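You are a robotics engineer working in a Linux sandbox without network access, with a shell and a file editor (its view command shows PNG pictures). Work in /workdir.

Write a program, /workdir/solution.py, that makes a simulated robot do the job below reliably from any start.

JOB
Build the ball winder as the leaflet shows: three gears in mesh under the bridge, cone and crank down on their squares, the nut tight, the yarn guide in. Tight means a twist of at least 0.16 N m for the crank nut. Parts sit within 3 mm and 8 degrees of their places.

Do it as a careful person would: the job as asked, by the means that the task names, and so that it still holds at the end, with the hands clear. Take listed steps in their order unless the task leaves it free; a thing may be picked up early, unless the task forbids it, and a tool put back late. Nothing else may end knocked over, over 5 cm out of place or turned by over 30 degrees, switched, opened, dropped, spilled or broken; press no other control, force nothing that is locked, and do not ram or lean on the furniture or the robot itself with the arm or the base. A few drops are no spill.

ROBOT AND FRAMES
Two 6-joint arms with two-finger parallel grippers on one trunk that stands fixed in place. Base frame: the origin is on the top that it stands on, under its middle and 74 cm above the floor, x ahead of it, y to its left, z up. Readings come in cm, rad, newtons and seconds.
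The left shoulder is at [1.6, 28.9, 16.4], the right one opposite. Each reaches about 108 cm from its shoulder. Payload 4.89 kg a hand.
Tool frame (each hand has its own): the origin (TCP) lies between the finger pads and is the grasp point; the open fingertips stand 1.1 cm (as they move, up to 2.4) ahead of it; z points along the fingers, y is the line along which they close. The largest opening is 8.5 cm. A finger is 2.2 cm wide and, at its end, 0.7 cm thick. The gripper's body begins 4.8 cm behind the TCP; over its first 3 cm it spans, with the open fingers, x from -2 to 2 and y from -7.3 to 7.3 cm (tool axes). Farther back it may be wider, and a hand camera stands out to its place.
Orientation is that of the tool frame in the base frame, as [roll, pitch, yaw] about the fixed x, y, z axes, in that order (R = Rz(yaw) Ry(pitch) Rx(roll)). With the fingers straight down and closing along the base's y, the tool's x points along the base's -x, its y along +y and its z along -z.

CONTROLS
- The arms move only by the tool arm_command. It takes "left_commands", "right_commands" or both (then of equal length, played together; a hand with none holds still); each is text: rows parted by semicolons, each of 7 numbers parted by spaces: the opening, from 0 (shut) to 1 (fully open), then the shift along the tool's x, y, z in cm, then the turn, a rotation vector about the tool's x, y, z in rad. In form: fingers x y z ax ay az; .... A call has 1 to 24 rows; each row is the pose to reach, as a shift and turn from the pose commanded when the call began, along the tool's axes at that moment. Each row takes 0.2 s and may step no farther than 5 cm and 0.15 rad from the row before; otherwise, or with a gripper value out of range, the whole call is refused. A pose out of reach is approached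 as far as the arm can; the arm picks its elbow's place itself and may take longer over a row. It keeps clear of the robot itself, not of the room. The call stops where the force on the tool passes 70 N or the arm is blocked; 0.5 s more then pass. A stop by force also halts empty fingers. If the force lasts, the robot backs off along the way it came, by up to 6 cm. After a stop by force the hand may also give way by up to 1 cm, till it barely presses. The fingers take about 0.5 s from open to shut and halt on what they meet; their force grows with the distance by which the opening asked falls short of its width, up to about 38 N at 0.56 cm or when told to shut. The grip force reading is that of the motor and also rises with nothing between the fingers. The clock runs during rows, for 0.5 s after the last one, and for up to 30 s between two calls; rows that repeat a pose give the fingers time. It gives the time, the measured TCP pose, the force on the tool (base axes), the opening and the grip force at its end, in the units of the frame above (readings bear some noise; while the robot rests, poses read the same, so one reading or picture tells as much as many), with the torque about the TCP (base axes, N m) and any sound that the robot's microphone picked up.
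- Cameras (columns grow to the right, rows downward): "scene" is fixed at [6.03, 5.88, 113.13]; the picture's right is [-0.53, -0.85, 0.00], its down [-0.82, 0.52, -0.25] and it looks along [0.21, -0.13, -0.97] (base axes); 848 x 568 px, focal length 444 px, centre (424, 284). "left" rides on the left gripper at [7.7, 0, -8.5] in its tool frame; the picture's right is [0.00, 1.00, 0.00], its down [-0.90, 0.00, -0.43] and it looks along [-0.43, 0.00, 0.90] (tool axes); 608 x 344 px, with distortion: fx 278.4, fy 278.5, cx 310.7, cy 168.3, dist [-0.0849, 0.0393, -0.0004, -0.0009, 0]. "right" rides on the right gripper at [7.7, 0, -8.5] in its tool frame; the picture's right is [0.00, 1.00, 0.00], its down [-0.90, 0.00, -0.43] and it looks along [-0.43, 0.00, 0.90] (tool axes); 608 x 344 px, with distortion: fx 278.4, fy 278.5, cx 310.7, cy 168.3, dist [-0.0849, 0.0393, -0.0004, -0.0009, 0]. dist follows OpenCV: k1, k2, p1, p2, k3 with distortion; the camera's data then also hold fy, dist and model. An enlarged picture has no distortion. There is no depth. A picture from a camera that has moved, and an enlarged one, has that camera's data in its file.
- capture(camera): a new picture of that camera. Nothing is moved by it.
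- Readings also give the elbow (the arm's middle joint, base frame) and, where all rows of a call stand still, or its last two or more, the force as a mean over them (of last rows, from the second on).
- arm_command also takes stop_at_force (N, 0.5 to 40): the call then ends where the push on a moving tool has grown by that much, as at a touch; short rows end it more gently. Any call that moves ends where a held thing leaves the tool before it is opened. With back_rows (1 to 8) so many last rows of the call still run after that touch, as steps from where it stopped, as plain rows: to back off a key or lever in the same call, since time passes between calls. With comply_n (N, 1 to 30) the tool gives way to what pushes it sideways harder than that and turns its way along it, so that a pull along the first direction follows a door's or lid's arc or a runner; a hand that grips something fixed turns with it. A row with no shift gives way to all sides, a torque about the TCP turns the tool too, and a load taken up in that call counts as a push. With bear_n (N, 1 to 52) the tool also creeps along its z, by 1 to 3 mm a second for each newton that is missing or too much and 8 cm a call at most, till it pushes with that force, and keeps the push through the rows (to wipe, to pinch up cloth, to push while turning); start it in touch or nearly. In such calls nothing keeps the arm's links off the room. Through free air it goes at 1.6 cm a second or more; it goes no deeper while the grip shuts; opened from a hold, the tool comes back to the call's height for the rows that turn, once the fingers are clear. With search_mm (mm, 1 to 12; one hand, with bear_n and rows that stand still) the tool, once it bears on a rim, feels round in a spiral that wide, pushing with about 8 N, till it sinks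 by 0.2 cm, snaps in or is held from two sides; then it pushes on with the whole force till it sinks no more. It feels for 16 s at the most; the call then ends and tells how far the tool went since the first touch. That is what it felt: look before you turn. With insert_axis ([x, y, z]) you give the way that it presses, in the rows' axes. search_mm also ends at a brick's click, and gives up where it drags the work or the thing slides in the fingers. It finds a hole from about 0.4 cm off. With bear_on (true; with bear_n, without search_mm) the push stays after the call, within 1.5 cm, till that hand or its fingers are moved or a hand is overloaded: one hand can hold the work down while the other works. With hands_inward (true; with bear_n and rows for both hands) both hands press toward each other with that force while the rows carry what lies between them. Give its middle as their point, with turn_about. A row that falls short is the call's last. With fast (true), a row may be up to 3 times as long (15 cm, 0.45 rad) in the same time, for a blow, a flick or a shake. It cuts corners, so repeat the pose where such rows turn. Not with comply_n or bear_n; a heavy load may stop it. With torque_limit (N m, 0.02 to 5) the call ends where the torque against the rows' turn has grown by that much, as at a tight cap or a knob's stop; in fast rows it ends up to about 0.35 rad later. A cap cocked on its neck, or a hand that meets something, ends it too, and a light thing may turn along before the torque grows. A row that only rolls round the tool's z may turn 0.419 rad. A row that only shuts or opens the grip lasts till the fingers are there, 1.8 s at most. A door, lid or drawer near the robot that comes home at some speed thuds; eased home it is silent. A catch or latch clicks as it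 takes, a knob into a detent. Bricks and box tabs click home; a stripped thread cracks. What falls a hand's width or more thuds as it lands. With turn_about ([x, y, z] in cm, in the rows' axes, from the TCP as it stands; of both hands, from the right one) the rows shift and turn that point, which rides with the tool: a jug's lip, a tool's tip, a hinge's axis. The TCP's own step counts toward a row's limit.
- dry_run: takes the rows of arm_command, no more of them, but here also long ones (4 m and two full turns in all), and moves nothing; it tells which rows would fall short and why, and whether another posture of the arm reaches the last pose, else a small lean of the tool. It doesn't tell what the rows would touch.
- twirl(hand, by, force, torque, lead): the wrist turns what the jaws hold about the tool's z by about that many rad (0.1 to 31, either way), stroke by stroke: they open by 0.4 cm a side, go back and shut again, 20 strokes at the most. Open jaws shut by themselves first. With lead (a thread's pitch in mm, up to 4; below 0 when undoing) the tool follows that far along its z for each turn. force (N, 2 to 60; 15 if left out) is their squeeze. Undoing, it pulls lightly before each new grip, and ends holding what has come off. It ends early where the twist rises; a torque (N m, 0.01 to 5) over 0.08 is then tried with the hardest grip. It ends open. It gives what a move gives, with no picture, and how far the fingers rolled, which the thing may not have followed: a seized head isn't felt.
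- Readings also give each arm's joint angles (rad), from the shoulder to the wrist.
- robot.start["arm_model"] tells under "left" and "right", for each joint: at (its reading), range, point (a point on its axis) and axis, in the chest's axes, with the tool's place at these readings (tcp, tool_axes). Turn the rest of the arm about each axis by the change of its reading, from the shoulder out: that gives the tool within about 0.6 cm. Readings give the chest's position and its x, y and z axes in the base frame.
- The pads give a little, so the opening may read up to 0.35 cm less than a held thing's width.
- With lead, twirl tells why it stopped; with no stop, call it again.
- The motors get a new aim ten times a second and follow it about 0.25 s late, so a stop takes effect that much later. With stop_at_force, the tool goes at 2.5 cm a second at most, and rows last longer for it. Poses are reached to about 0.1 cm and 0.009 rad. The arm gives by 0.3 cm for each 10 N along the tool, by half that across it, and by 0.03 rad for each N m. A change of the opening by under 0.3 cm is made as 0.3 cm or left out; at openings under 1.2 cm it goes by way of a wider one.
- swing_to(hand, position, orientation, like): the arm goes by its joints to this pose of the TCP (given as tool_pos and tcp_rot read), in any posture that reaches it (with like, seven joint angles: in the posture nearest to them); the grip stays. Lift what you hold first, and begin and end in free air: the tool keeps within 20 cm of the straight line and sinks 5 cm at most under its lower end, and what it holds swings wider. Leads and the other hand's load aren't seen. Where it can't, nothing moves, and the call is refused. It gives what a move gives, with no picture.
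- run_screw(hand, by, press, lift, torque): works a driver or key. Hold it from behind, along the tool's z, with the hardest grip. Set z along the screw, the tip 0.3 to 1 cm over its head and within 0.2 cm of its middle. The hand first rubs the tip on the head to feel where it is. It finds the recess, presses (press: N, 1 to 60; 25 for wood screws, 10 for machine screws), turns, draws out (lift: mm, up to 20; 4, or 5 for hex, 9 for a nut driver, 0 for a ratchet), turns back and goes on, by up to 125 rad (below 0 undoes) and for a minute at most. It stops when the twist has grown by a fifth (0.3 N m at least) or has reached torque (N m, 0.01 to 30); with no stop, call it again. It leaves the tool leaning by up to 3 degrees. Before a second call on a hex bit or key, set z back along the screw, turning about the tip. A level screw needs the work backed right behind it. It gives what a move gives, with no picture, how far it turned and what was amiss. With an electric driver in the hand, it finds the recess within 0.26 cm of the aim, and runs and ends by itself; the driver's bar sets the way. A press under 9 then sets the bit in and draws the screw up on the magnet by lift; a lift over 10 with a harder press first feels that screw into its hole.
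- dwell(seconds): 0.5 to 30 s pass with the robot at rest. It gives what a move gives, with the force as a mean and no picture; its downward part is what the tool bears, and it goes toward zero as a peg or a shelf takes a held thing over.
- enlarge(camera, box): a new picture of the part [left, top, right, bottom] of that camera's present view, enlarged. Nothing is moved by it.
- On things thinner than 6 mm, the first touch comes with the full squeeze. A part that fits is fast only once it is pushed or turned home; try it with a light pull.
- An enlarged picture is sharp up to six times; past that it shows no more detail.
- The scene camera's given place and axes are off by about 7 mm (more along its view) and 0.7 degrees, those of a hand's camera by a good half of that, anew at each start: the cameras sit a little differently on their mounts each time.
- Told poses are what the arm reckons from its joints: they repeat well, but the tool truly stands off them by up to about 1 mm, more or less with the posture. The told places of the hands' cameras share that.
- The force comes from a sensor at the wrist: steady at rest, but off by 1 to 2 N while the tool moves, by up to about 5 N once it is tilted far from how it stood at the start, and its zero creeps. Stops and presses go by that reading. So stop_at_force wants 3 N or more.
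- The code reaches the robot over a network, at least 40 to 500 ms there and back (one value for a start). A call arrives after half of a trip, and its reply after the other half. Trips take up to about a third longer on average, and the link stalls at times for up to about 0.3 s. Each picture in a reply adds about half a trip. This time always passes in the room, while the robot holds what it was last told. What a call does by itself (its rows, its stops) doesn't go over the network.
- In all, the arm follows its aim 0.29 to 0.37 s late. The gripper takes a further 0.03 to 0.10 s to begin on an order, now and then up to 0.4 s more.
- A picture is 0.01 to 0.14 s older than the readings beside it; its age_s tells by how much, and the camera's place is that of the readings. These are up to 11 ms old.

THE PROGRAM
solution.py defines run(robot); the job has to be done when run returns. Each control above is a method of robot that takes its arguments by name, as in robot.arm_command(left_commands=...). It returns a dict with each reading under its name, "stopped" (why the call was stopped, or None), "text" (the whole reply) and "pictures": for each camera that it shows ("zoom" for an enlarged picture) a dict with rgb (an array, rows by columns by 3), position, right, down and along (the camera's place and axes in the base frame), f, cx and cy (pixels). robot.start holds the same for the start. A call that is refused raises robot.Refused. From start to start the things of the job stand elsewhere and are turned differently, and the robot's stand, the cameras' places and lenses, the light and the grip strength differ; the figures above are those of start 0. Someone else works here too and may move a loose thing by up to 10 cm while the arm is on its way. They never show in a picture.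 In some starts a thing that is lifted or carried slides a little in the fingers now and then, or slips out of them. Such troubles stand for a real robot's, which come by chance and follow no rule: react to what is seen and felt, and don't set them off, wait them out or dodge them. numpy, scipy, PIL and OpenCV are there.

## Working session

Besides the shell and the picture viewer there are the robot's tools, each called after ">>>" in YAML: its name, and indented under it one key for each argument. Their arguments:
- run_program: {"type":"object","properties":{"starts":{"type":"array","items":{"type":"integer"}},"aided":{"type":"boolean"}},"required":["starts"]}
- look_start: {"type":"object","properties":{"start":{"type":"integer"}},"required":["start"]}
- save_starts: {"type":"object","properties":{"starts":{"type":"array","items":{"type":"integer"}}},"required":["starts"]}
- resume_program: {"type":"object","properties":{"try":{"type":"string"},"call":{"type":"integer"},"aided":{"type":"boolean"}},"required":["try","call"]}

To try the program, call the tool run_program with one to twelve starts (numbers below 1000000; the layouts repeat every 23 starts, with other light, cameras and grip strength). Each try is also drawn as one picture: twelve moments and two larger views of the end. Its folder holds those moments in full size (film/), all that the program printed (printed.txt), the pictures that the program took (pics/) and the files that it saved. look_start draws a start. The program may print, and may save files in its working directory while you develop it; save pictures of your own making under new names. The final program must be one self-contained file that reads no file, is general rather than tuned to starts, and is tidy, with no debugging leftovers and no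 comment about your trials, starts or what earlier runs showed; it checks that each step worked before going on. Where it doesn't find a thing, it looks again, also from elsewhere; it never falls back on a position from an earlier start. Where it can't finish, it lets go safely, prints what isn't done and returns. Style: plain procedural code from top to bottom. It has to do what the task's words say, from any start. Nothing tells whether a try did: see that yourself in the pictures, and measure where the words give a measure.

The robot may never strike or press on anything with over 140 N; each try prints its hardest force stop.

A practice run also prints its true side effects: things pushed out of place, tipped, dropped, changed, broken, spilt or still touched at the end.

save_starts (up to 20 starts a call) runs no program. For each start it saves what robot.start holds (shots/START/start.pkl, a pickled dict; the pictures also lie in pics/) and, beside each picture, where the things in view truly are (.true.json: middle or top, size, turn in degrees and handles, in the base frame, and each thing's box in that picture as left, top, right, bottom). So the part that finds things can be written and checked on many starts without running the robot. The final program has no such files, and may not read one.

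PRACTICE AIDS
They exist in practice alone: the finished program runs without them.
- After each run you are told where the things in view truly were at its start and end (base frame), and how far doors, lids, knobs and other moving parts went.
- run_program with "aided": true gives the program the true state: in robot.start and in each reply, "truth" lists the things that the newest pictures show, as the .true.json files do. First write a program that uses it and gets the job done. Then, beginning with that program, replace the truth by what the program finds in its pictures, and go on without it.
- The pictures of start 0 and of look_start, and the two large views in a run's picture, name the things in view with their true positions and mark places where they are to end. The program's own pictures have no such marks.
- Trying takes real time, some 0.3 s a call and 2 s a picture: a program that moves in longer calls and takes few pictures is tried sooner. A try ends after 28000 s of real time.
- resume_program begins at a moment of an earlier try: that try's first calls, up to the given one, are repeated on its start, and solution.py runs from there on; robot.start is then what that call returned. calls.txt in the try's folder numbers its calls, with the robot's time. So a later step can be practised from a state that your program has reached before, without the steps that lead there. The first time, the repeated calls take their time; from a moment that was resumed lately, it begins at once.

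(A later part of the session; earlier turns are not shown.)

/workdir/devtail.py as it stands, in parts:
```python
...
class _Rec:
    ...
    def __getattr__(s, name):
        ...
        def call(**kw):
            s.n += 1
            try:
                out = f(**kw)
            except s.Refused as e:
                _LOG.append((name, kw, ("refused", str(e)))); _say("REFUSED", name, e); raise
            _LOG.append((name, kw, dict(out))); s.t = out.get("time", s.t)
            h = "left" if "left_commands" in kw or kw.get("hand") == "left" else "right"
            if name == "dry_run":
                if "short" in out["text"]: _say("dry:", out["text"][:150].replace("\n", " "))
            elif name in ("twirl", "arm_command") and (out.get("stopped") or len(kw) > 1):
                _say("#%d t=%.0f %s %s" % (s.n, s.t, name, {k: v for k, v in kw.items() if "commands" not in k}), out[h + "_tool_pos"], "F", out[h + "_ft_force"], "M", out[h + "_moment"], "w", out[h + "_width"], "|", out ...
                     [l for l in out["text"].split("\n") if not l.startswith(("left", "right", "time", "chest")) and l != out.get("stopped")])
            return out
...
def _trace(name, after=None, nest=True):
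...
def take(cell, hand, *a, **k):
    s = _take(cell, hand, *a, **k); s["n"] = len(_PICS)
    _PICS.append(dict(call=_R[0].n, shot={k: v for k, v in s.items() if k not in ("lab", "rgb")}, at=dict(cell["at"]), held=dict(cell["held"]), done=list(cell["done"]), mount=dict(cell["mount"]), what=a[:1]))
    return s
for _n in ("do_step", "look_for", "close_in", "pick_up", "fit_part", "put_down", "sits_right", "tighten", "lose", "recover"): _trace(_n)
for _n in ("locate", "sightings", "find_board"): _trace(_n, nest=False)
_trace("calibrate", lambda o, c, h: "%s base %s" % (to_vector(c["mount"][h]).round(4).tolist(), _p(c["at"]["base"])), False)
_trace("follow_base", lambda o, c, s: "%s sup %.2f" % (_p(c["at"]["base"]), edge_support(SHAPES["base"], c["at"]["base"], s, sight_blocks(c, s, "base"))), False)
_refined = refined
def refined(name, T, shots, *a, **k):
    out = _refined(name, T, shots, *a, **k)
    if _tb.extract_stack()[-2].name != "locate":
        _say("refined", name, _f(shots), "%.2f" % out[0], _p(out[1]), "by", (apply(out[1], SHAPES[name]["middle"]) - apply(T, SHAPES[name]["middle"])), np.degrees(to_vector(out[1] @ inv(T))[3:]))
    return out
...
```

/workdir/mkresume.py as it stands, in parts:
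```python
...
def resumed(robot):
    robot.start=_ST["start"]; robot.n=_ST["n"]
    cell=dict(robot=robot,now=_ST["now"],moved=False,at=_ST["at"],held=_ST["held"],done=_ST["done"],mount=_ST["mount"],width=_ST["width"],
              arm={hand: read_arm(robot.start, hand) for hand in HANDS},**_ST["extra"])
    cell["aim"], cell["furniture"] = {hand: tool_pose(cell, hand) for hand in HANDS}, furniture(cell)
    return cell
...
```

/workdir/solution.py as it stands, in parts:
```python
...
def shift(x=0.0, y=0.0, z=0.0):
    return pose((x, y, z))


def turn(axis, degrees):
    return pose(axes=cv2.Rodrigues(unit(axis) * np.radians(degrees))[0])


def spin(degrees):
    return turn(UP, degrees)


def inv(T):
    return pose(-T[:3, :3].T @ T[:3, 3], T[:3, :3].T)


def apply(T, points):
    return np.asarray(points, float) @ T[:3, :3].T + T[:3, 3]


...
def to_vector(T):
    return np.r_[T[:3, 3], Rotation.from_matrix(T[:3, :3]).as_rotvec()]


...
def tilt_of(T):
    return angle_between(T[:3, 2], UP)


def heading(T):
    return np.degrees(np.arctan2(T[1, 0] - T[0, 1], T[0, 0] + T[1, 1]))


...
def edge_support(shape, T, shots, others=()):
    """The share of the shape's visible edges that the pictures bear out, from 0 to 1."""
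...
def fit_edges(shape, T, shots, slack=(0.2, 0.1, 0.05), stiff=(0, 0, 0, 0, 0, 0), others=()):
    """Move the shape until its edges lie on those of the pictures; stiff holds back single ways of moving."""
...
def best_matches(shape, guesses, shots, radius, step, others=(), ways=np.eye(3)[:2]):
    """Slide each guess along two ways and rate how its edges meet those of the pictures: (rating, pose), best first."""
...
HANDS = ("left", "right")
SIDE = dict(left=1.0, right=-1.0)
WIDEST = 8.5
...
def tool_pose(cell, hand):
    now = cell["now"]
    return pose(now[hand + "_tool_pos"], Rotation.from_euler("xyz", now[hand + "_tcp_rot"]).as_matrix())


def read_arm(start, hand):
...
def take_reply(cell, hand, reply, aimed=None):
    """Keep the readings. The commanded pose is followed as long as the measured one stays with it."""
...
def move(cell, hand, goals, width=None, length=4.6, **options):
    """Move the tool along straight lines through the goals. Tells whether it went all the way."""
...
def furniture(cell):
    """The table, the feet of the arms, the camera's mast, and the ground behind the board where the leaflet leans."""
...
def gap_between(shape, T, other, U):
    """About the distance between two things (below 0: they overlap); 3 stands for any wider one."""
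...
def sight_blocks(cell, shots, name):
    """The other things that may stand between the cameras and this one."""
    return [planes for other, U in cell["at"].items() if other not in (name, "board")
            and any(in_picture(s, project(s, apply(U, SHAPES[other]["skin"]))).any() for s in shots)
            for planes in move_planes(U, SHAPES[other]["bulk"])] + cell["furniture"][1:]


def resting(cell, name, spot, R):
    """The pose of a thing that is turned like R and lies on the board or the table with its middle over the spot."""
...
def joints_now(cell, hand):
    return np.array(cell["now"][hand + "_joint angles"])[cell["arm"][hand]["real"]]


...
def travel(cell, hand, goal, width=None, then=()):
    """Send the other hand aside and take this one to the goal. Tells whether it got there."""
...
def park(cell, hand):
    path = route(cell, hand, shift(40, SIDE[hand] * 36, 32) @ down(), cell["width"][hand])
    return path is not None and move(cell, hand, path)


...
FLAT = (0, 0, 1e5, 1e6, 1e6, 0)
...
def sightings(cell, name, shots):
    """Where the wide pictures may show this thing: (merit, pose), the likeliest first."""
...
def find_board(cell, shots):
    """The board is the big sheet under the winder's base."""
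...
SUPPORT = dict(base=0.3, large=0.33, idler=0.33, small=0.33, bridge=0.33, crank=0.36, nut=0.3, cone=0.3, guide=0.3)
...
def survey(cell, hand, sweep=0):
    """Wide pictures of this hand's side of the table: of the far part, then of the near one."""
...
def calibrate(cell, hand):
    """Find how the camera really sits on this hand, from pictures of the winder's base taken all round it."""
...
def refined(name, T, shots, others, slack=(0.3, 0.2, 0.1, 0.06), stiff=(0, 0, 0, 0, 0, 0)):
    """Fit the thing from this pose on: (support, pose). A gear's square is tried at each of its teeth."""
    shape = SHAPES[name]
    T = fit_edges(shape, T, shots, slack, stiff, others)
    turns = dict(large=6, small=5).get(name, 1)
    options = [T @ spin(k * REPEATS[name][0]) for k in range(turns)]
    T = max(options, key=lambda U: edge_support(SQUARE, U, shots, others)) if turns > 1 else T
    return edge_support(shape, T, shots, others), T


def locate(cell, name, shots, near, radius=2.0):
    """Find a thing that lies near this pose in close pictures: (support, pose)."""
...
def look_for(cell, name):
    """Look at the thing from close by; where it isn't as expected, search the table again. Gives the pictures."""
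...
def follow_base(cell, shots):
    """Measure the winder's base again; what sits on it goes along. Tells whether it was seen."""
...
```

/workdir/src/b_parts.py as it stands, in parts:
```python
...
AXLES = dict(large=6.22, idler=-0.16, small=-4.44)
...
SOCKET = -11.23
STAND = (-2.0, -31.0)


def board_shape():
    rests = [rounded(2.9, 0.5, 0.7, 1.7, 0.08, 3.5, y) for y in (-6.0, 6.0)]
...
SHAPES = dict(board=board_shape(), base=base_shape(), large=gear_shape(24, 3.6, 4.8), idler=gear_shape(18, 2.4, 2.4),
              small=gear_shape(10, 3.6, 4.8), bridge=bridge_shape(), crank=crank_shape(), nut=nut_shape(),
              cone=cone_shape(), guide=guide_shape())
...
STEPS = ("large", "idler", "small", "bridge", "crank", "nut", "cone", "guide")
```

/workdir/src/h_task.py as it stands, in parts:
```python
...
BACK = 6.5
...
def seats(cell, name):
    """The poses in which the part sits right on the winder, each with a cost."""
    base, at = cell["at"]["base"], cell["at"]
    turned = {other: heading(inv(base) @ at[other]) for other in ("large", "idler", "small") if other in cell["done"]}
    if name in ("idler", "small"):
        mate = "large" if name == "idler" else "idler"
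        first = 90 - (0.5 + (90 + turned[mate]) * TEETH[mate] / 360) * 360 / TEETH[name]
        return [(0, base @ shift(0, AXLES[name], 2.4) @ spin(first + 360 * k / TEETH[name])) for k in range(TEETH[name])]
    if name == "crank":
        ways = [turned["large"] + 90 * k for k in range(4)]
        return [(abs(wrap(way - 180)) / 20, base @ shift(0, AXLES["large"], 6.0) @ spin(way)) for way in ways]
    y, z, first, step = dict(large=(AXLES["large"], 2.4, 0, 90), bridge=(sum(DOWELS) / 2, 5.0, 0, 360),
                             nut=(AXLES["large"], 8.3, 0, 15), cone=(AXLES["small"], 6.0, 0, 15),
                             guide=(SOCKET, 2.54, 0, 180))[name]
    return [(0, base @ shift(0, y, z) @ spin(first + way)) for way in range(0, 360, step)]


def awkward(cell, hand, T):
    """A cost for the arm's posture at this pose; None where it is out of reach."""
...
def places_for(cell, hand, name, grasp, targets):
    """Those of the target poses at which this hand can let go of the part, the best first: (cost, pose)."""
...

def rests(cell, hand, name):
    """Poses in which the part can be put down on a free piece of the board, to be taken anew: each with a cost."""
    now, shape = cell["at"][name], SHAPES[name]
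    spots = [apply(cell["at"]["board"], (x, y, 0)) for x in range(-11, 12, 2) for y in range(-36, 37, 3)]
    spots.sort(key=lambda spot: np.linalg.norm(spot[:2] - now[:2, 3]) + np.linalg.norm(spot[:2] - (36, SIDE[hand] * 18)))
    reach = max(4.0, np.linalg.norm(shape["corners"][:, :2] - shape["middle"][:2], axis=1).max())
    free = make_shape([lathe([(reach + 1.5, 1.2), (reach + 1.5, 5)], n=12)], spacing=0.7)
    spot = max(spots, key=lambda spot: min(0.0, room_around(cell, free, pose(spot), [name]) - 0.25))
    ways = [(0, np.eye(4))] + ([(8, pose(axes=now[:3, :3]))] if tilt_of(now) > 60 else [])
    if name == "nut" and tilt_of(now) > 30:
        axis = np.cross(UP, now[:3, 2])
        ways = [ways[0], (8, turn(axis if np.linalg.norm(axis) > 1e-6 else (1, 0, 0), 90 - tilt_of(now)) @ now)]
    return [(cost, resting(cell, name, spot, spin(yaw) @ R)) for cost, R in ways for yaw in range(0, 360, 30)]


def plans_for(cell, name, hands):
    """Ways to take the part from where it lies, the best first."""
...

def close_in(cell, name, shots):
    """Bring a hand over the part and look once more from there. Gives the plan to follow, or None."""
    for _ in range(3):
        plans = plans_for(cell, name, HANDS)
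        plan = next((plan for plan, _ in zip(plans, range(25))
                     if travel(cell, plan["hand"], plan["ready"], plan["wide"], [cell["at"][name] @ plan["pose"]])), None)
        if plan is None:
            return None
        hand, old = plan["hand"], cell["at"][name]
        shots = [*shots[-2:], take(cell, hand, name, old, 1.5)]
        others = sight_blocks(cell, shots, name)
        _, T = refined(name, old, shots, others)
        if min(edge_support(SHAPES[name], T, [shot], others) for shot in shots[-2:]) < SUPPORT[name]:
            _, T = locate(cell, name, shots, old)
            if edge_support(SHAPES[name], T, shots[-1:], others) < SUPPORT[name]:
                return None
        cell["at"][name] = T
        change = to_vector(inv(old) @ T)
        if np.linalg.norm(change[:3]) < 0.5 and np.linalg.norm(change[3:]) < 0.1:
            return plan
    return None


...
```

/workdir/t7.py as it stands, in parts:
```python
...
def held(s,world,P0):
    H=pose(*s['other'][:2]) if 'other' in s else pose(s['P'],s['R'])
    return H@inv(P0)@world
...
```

```bash
cd /workdir && python3 - <<'EOF'
p='src/h_task.py'; s=open(p).read()
i=s.index("def close_in(")
head=s[:i]
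head=head.replace('nut=(AXLES["large"], 8.3, 0, 15)','nut=(AXLES["large"], THREAD_START, 0, 22.5)').replace("for way in range(0, 360, step)]\n\n\ndef awkward","for way in np.arange(0, 360, step)]\n\n\ndef awkward")
open(p,'w').write(head.rstrip()+"\n\n\n")
p='src/b_parts.py'; s=open(p).read()
s=s.replace("STAND = (-2.0, -31.0)\n","STAND = (-2.0, -31.0)\nTHREAD_START, THREAD_END, PITCH = 8.05, 7.25, 0.125\nTIGHT = 0.16\n")
open(p,'w').write(s)
EOF
cat > src/i_hold.py <<'EOF'
def close_in(cell, name, shots):
    """Bring a hand over the part and look once more from there. Gives the plan to follow, or None."""
    for _ in range(3):
        plans = plans_for(cell, name, HANDS)
        plan = next((plan for plan, _ in zip(plans, range(25))
                     if travel(cell, plan["hand"], plan["ready"], plan["wide"], [cell["at"][name] @ plan["pose"]])), None)
        if plan is None:
            return None
        hand, old = plan["hand"], cell["at"][name]
        shots = [*shots[-2:], take(cell, hand, name, old, 1.5)]
        others = sight_blocks(cell, shots, name)
        _, T = refined(name, old, shots, others)
        if min(edge_support(SHAPES[name], T, [shot], others) for shot in shots[-2:]) < SUPPORT[name]:
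            _, T = locate(cell, name, shots, old)
            if edge_support(SHAPES[name], T, shots[-1:], others) < SUPPORT[name]:
                return None
        cell["at"][name] = T
        change = to_vector(inv(old) @ T)
        if np.linalg.norm(change[:3]) < 0.5 and np.linalg.norm(change[3:]) < 0.1:
            return plan
    return None


def held_at(cell, hand):
    return tool_pose(cell, hand) @ cell["held"][hand][1]


def holds(cell, hand, plan):
    return abs(cell["now"][hand + "_width"] - plan["width"]) < 0.5


def lift_clear(cell, hand, least=1.5):
    """Raise the held part straight up until it is off whatever it sat on."""
    name, T = cell["held"][hand][0], held_at(cell, hand)
    under = [other for other in cell["at"] if other != "board"
             and gap_between(SHAPES[name], T, SHAPES[other], cell["at"][other]) < 0.1]
    rise = next((z for z in np.arange(least, 9, 0.5) if all(
        gap_between(SHAPES[name], shift(0, 0, z) @ T, SHAPES[other], cell["at"][other]) > 0.5 for other in under)), 9)
    if under:
        return slide(cell, hand, rise, 25)
    return move(cell, hand, [shift(0, 0, rise + 1) @ cell["aim"][hand]], length=0.8)


def pick_up(cell, name, plan):
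    """Close the fingers on the part and lift it. Tells whether it is held."""
    hand, tool = plan["hand"], cell["at"][name] @ plan["pose"]
    move(cell, hand, [tool @ shift(0, 0, 1.5 - BACK)], plan["opening"])
    if move(cell, hand, [tool], length=0.5, stop_at_force=8):
        move(cell, hand, [tool], 0.0)
        if holds(cell, hand, plan):
            cell["held"][hand] = (name, inv(plan["pose"]))
            del cell["at"][name]
            lift_clear(cell, hand, ENTRY[name] + 0.5 if name == "guide" else 1.5)
            return holds(cell, hand, plan) or lose(cell, hand)
    let_go(cell, hand, plan["opening"])
    return False


def lose(cell, hand):
    """The part is no longer in the fingers: it is to be looked for below them."""
    name, T = cell["held"][hand][0], held_at(cell, hand)
    del cell["held"][hand]
    cell["at"][name] = resting(cell, name, apply(T, SHAPES[name]["middle"]), spin(heading(T)))
    move(cell, hand, [shift(0, 0, 5) @ cell["aim"][hand]])
    return False


def let_go(cell, hand, opening):
    """Open the fingers and draw the hand back."""
    if hand in cell["held"]:
        cell["at"][cell["held"][hand][0]] = held_at(cell, hand)
        del cell["held"][hand]
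    move(cell, hand, [cell["aim"][hand]], opening)
    move(cell, hand, [cell["aim"][hand] @ shift(0, 0, -BACK)], length=1.5)


def check_grip(cell, hand):
    """See how the part sits in the fingers, where it may have slid or swung. Tells whether it was seen there."""
    name, grip = cell["held"][hand]
    shot = take(cell, hand, name, held_at(cell, hand), 1.5)
    tool = shot["tools"][hand]
    support, T = refined(name, tool @ grip, [shot], (), (0.15, 0.1, 0.05))
    if support < 1.5 * SUPPORT[name]:
        pads = tool @ shift(0, 0, 1.5)
        guesses = [pads @ turn((0, 1, 0), swing) @ inv(pads) @ tool @ grip for swing in range(-40, 41, 4)]
        for _, U in best_matches(SHAPES[name], guesses, [shot], 2.0, 0.1, ways=tool[:3, [0, 2]].T)[:3]:
            support, T = max((support, T), refined(name, U, [shot], (), (0.15, 0.1, 0.05)), key=lambda fit: fit[0])
    if support > SUPPORT[name]:
        cell["held"][hand] = (name, inv(tool) @ T)
    return support > SUPPORT[name]


def put_down(cell, name, plan):
    """Set the held part on a free piece of the board."""
    hand = plan["hand"]
    check_grip(cell, hand)
    grasp = dict(plan, pose=inv(cell["held"][hand][1]))
    for _, T in places_for(cell, hand, name, grasp, rests(cell, hand, name, held_at(cell, hand))):
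        if travel(cell, hand, shift(0, 0, 2) @ T @ grasp["pose"], then=[T @ grasp["pose"]]) or not holds(cell, hand, plan):
            break
    if not holds(cell, hand, plan):
        return lose(cell, hand)
    low = apply(held_at(cell, hand), SHAPES[name]["corners"])[:, 2].min()
    move(cell, hand, [shift(0, 0, -low - 0.5) @ cell["aim"][hand]], length=0.25, stop_at_force=5)
    let_go(cell, hand, plan["width"] + 1.2)


EOF
cat > src/j_fit.py <<'EOF'
# ---------------------------------------------------------------- fitting the parts

# How far above its seat each part is still clear of what it goes onto.
ENTRY = dict(large=6.1, idler=2.4, small=4.6, bridge=3.5, crank=2.5, nut=0.45, cone=1.2, guide=1.45)


def nearest_seat(cell, name, T):
    if name in ("nut", "cone"):
        seat = seats(cell, name)[0][1]
        return seat @ spin(heading(inv(seat) @ T))
    return min((seat for _, seat in seats(cell, name)), key=lambda seat: abs(heading(inv(seat) @ T)))


def slide(cell, hand, rise, force):
    """Go straight up or down slowly, giving way to the sides. Tells whether nothing stopped the hand."""
    calls = int(np.ceil(abs(rise) / 3.5))
    for _ in range(calls):
        move(cell, hand, [shift(0, 0, rise / calls) @ cell["aim"][hand]], length=0.15, comply_n=2, stop_at_force=force)
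        if cell["now"]["stopped"]:
            return False
    return True


def turn_bearing(cell, hand, degrees, force):
    """Turn the held part clockwise about its own axis while it bears down lightly."""
    T, start = held_at(cell, hand), cell["aim"][hand]
    goals = [T @ spin(-part) @ inv(T) @ start for part in np.linspace(0, degrees, max(5, int(degrees / 7.5) + 2))[1:]]
    move(cell, hand, goals, bear_n=force, comply_n=2, insert_axis=(-start[2, :3]).round(4).tolist())


def push_home(cell, hand, name, seat):
    """From just above its seat, bring the held part down on it. Tells whether it went all the way."""
    def height():
        return held_at(cell, hand)[2, 3] - seat[2, 3]

    slide(cell, hand, -height() - 0.25, dict(nut=5, cone=5).get(name, 18))
    if name == "cone":
        for _ in range(13):
            if height() > 0.85 and joints_now(cell, hand)[5] < 2.8:
                turn_bearing(cell, hand, 8, 6)
        slide(cell, hand, -height() - 0.25, 14)
    elif height() > 0.25:
        axis = (-cell["aim"][hand][2, :3]).round(4).tolist()
        move(cell, hand, [cell["aim"][hand]] * 2, bear_n=25 if name == "guide" else 12, search_mm=3, insert_axis=axis)
        slide(cell, hand, -max(0, height()) - 0.25, 18)
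    return height() < 0.25


def fit_part(cell, name, plan):
    """Carry the held part to its seat and push it home. Tells whether it got there."""
    hand, hover = plan["hand"], shift(0, 0, ENTRY[name] + 1.2)
    for attempt in range(4):
        grasp = dict(plan, pose=inv(cell["held"][hand][1]))
        places = zip(places_for(cell, hand, name, grasp, seats(cell, name)), range(5))
        if not any(travel(cell, hand, hover @ T @ grasp["pose"], then=[T @ grasp["pose"]]) or not holds(cell, hand, plan)
                   for (_, T), _ in places):
            return False
        if not holds(cell, hand, plan):
            return lose(cell, hand)
        if not follow_base(cell, [take(cell, hand)]) or not check_grip(cell, hand):
            return False
        seat = nearest_seat(cell, name, held_at(cell, hand))
        off = to_vector(inv(hover @ seat) @ held_at(cell, hand))
        if np.linalg.norm(off[:3]) > 1.0 or np.linalg.norm(off[3:]) > 0.1:
            continue
        move(cell, hand, [shift(0, 0, ENTRY[name] + 0.5) @ seat @ inv(cell["held"][hand][1])], length=0.5)
        home = push_home(cell, hand, name, seat)
        if not holds(cell, hand, plan):
            return lose(cell, hand)
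        if home:
            return True
        slide(cell, hand, (hover @ seat)[2, 3] - held_at(cell, hand)[2, 3], 25)
    return False


def twist_on_nut(cell, hand):
    """Turn the nut on with the hardest grip and give the twist that it then holds against, in N m."""
    move(cell, hand, [cell["aim"][hand]], 0.0)
    twists = []
    for _ in range(6):
        move(cell, hand, [cell["aim"][hand] @ spin(part) for part in (2, 4, 4, 4)])
        twists.append(-cell["now"][hand + "_moment"] @ tool_pose(cell, hand)[:3, 2])
    move(cell, hand, [cell["aim"][hand]], 4.1)
    return np.mean(sorted(twists)[-3:])


def tighten(cell, hand):
    """Run the nut down its thread from where the hand has set it, and make it tight. Tells whether it is."""
    grip = cell["held"][hand][1]
    turn_bearing(cell, hand, np.degrees(min(3.0, 2.9 - joints_now(cell, hand)[5])), 5)
    cell["at"]["nut"] = held_at(cell, hand)
    del cell["held"][hand]
    twist = 0.0
    for turns in (1.0, 4.0, 2.0, 1.5, 1.0, 1.0):
        before = cell["at"]["nut"][2, 3]
        reply = cell["robot"].twirl(hand=hand, by=2 * np.pi * turns, lead=10 * PITCH, torque=0.21)
        cell["width"][hand] = take_reply(cell, hand, reply)[hand + "_width"]
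        nut = tool_pose(cell, hand) @ grip
        shots = [take(cell, hand, "nut", nut, 1.5)]
        support, cell["at"]["nut"] = refined("nut", nut, shots, sight_blocks(cell, shots, "nut"))
        if support < SUPPORT["nut"] or tilt_of(cell["at"]["nut"]) > 6:
            break
        if reply["stopped"] or cell["at"]["nut"][2, 3] < THREAD_END + 0.15 or before - cell["at"]["nut"][2, 3] < 0.03:
            twist = twist_on_nut(cell, hand)
            if twist > 1.2 * TIGHT:
                break
    let_go(cell, hand, 4.1)
    return twist > TIGHT


def is_seated(cell, name):
    T = cell["at"][name]
    seat = nearest_seat(cell, name, T) @ shift(0, 0, THREAD_END - THREAD_START if name == "nut" else 0)
    off = to_vector(inv(seat) @ T)
    return np.abs(off[:3]).max() < 0.27 and np.degrees(np.linalg.norm(off[3:5])) < 5 and (
        name == "large" or abs(np.degrees(off[5])) < 9)


def sits_right(cell, hand, name):
    """Look at the part just let go of, and tell whether it is on its seat."""
    move(cell, hand, [cell["aim"][hand] @ shift(0, 0, -2)], WIDEST)
    follow_base(cell, [take(cell, hand)])
    shots = [take(cell, hand, name, cell["at"][name])]
    support, cell["at"][name] = refined(name, cell["at"][name], shots, sight_blocks(cell, shots, name))
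    return support > SUPPORT[name] and is_seated(cell, name)


def do_step(cell, name):
    """Find the part, take it (anew from the board, where the first grip won't do) and fit it."""
    for attempt in range(6):
        shots = look_for(cell, name)
        if shots is None:
            return False
        if name != "nut" and is_seated(cell, name):
            return True
        plan = close_in(cell, name, shots)
        if plan is None or not pick_up(cell, name, plan):
            continue
        hand = plan["hand"]
        if plan["direct"] and fit_part(cell, name, plan):
            if name == "nut":
                return tighten(cell, hand) and sits_right(cell, hand, name)
            let_go(cell, hand, plan["width"] + 0.9)
            if sits_right(cell, hand, name):
                return True
        elif hand in cell["held"]:
            put_down(cell, name, plan)
    return False


def get_ready(robot):
    cell = dict(robot=robot, now=robot.start, moved=False, at={}, held={}, done=[],
                arm={hand: read_arm(robot.start, hand) for hand in HANDS},
                mount={hand: np.eye(4) for hand in HANDS}, width={hand: WIDEST for hand in HANDS})
    cell["aim"], cell["furniture"] = {hand: tool_pose(cell, hand) for hand in HANDS}, furniture(cell)
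    for hand in sorted(HANDS, key=lambda hand: -SIDE[hand] * cell["aim"][hand][1, 3]):
        move(cell, hand, [shift(0, 0, max(0, 35 - cell["aim"][hand][2, 3])) @ cell["aim"][hand]])
    wide = [shot for hand in HANDS for shot in survey(cell, hand)]
    cell["at"]["base"] = sightings(cell, "base", wide)[0][1]
    cell["at"]["board"] = find_board(cell, wide)
    cell["furniture"] = furniture(cell)
    for hand in HANDS[::-1]:
        calibrate(cell, hand)
    for shot in wide:
        shot["pose"] = shot["told"] @ cell["mount"][shot["hand"]]
    cell["at"]["board"] = fit_edges(SHAPES["board"], cell["at"]["board"], wide, (0.8, 0.4), FLAT, cell["furniture"][1:])
    cell["at"]["guide"] = cell["at"]["board"] @ shift(*STAND, 1.3) @ spin(90)
    for name in ("large", "idler", "small", "bridge", "cone", "nut", "crank"):
        for _, T in sightings(cell, name, wide)[:1]:
            cell["at"][name] = T
    return cell


def build(cell):
    for name in STEPS[len(cell["done"]):]:
        if not do_step(cell, name):
            print("Not done:", name)
            break
        cell["done"].append(name)
    for hand in HANDS:
        park(cell, hand)


def run(robot):
    build(get_ready(robot))
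EOF
python3 - <<'EOF'
p='/workdir/src/h_task.py'; s=open(p).read()
s=s.replace('''def rests(cell, hand, name):''','''def rests(cell, hand, name, now):''').replace('''    now, shape = cell["at"][name], SHAPES[name]
    spots =''','''    shape = SHAPES[name]
    spots =''').replace("rests(cell, hand, name)\n","rests(cell, hand, name, now)\n")
open(p,'w').write(s)
p='/workdir/devtail.py'; s=open(p).read()
s=s.replace('"lose", "recover")','"lose", "push_home", "twist_on_nut")').replace('''for _n in ("locate", "sightings", "find_board")''','''for _n in ("locate", "find_board")''')
s=s.replace('''_refined = refined''','''_trace("sightings", nest=False)
_trace("is_seated", lambda o, c, n: "off %s" % (to_vector(inv(nearest_seat(c, n, c["at"][n])) @ c["at"][n]) * (1, 1, 1, 57, 57, 57)).round(2), False)
_refined = refined''')
s=s.replace('''"|", out.get("stopped"),''','''"|", (out.get("stopped") or "").replace("stopped in ", "")[:75],''').replace('''and l != out.get("stopped")]''','''and "stopped" not in l]''')
open(p,'w').write(s)
EOF
cat > x1.py <<'EOF'
def run(robot):
    cell=resumed(robot); hand="right"
    plan=dict(hand=hand,width=2.82)
    if fit_part(cell,"nut",plan) and tighten(cell,hand) and sits_right(cell,hand,"nut"):
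        cell["done"].append("nut"); build(cell)
EOF
python3 mkresume.py runs/015_start8 3 x1.py; python3 -m pyflakes solution.py
```

```text
resume runs/015_start8 call 230 held {'right': 'nut'} done ['large', 'idler', 'small', 'bridge', 'crank']
python3.13: No module named pyflakes
```

>>> resume_program:
  try: "015_start8"
  call: 230
  aided: true

```text
start 8: the program ran to its end; ended at 485 s after 19 calls; force stops 0; side effects: bw nut is still touched; picture: runs/020_start8/film.png
truly, at the start (base frame, cm): large gear middle [29.8, 29.0, 3.3], turned -148.0 degrees; idler gear middle [43.8, 25.5, 2.1], turned 45.0 degrees; small gear middle [48.8, 2.2, 3.3], turned 123.0 degrees; gear bridge middle [39.2, -3.0, 2.2], turned -90.0 degrees; winding cone middle [42.2, -23.0, 4.9], turned 177.0 degrees; winder crank middle [30.1, -42.6, 3.1], turned -55.0 degrees; yarn guide middle [33.7, -34.0, 6.5], turned -90.0 degrees; crank nut middle [10.0, -5.6, 1.0], turned 66.0 degrees; ball winder leaflet middle [63.5, -3.0, 13.3], turned -90.0 degrees; winder project board middle [35.7, -3.0, 1.4], turned -90.0 degrees; winder base middle [27.7, -3.0, 4.7], turned -90.0 degrees
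truly, at the end (base frame, cm): large gear middle [27.5, 3.2, 4.7], turned -180.0 degrees; idler gear middle [27.6, -3.2, 3.5], turned 1.0 degrees; small gear middle [27.6, -7.4, 4.7], turned 90.0 degrees; gear bridge middle [27.5, -1.1, 5.4], turned -89.0 degrees; winder crank middle [27.6, 5.6, 8.1], turned 90.0 degrees; crank nut middle [27.5, 3.2, 8.1], turned -10.0 degrees; winder base middle [27.6, -3.0, 4.7], turned -90.0 degrees; winder project board middle [35.7, -3.0, 1.4], turned -90.0 degrees; ball winder leaflet middle [63.5, -3.0, 13.3], turned -90.0 degrees
^
  File "solution.py", line 1265, in tighten
    twist = twist_on_nut(cell, hand)
  File "solution.py", line 1411, in g
    try: out = f(*a, **k)
               ~^^^^^^^^^
  File "solution.py", line 1243, in twist_on_nut
    twists.append(-cell["now"][hand + "_moment"] @ tool_pose(cell, hand)[:3, 2])
                  ^^^^^^^^^^^^^^^^^^^^^^^^^^^^^^
TypeError: bad operand type for unary -: 'list'

cpu 1 s, pictures 5
```

```bash
cd /workdir && cat runs/020_start8/notes.txt | cut -c1-260
```

```text
> fit_part  nut {} #230 t=0
  = follow_base  [pic0] -> True (27.70 -3.04 -0.02 h0.1 t0.0) sup 0.77 
  refined nut [pic1] 0.57 (27.62 3.08 9.75 h22.5 t0.7) by [-0.04 -0.06  0.04] [-0.4  -0.52 -0.21]
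  > push_home  right nut (27.69 3.18 8.03 h22.5 t0.0) #236 t=310
    #237 t=313 arm_command {'comply_n': 2, 'stop_at_force': 5} [27.75, 3.21, 10.8] F [-0.6, -0.5, 0.1] M [0.04, -0.07, 0.01] w 2.76 | row 9 (right hand): the force on the tool changed by as much as was asked;  []
  < push_home  -> True  
< fit_part  -> True  
> tighten  right #237 t=313
  #238 t=318 arm_command {'bear_n': 5, 'comply_n': 2, 'insert_axis': [0.002, -0.0106, 0.9999]} [27.7, 3.19, 10.74] F [-0.9, 2.0, 4.8] M [0.01, -0.01, 0.02] w 2.76 |  []
  #239 t=355 twirl {'hand': 'right', 'by': 6.283185307179586, 'lead': 1.25, 'torque': 0.21} [27.65, 3.26, 10.63] F [0.1, -0.3, 0.2] M [0.04, 0.0, 0.0] w 4.15 |  ['fingers rolled: 6.283', 'strokes: 4']
  refined nut [pic2] 0.66 (27.66 3.15 7.88 h39.2 t0.1) by [ 0.   -0.03 -0.  ] [ 0.71  1.41 -0.26]
  #242 t=422 twirl {'hand': 'right', 'by': 25.132741228718345, 'lead': 1.25, 'torque': 0.21} [27.62, 3.2, 10.15] F [-0.3, -0.7, 0.7] M [0.1, -0.06, 0.0] w 4.15 |  ['fingers rolled: 18.5', 'strokes: 7']
  refined nut [pic3] 0.69 (27.64 3.17 7.50 h-120.9 t0.4) by [ 0.02 -0.08  0.1 ] [ 1.07 -0.52 -1.19]
  #245 t=480 twirl {'hand': 'right', 'by': 12.566370614359172, 'lead': 1.25, 'torque': 0.21} [27.56, 3.19, 9.97] F [-0.1, -0.2, 0.7] M [0.01, -0.01, 0.01] w 4.15 | the twist at the wrist rose to the torque asked for ['fingers rolled: 9.791', 'strokes: 6']
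  refined nut [pic4] 0.63 (27.52 3.17 7.33 h26.6 t0.1) by [-0.    0.07  0.11] [ 1.11  0.35 -2.98]
  > twist_on_nut  right #247 t=481
Traceback (most recent call last):
  File "solution.py", line 1440, in run
    _run(_R[0])
    ~~~~^^^^^^^
  File "solution.py", line 1359, in run
    if fit_part(cell,"nut",plan) and tighten(cell,hand) and sits_right(cell,hand,"nut"):
                                     ~~~~~~~^^^^^^^^^^^
  File "solution.py", line 1411, in g
    try: out = f(*a, **k)
               ~^^^^^^^^^
  File "solution.py", line 1265, in tighten
    twist = twist_on_nut(cell, hand)
  File "solution.py", line 1411, in g
    try: out = f(*a, **k)
               ~^^^^^^^^^
  File "solution.py", line 1243, in twist_on_nut
    twists.append(-cell["now"][hand + "_moment"] @ tool_pose(cell, hand)[:3, 2])
                  ^^^^^^^^^^^^^^^^^^^^^^^^^^^^^^
TypeError: bad operand type for unary -: 'list'
```

```bash
cd /workdir && sed -i 's/twists.append(-cell\["now"\]\[hand + "_moment"\] @ tool_pose(cell, hand)\[:3, 2\])/twists.append(-tool_pose(cell, hand)[:3, 2] @ cell["now"][hand + "_moment"])/; s/for turns in (1.0, 4.0, 2.0, 1.5, 1.0, 1.0)/for turns in (2.5, 2.5, 2.0, 1.0, 1.0, 1.0)/' src/j_fit.py && cat > x1.py <<'EOF'
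def run(robot):
    cell=resumed(robot); hand="right"; cell["width"][hand]=4.15
    cell["at"]["nut"]=cell["at"]["base"]@shift(-0.1,AXLES["large"],7.3)@spin(26)
    twist_on_nut(cell,hand); let_go(cell,hand,4.1)
    if sits_right(cell,hand,"nut"):
        cell["done"].append("nut"); build(cell)
EOF
python3 mkresume.py runs/020_start8 4 x1.py
```

```text
resume runs/020_start8 call 247 held {} done ['large', 'idler', 'small', 'bridge', 'crank']
```

>>> resume_program:
  try: "020_start8"
  call: 247
  aided: true

```text
start 8: the program ran to its end; ended at 840 s after 354 calls; force stops 0; side effects: none; picture: runs/021_start8/film.png
truly, at the start (base frame, cm): large gear middle [29.8, 29.0, 3.3], turned -148.0 degrees; idler gear middle [43.8, 25.5, 2.1], turned 45.0 degrees; small gear middle [48.8, 2.2, 3.3], turned 123.0 degrees; gear bridge middle [39.2, -3.0, 2.2], turned -90.0 degrees; winding cone middle [42.2, -23.0, 4.9], turned 177.0 degrees; winder crank middle [30.1, -42.6, 3.1], turned -55.0 degrees; yarn guide middle [33.7, -34.0, 6.5], turned -90.0 degrees; crank nut middle [10.0, -5.6, 1.0], turned 66.0 degrees; ball winder leaflet middle [63.5, -3.0, 13.3], turned -90.0 degrees; winder project board middle [35.7, -3.0, 1.4], turned -90.0 degrees; winder base middle [27.7, -3.0, 4.7], turned -90.0 degrees
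truly, at the end (base frame, cm): large gear middle [27.5, 3.2, 4.7], turned -180.0 degrees; idler gear middle [27.6, -3.2, 3.5], turned 1.0 degrees; gear bridge middle [27.5, -1.1, 5.4], turned -89.0 degrees; winding cone middle [27.6, -7.5, 9.9], turned 179.0 degrees; winder crank middle [27.6, 5.6, 8.1], turned 90.0 degrees; yarn guide middle [27.7, -14.2, 7.7], turned 0.0 degrees; crank nut middle [27.5, 3.2, 8.1], turned -11.0 degrees
cpu 111 s, pictures 47
```

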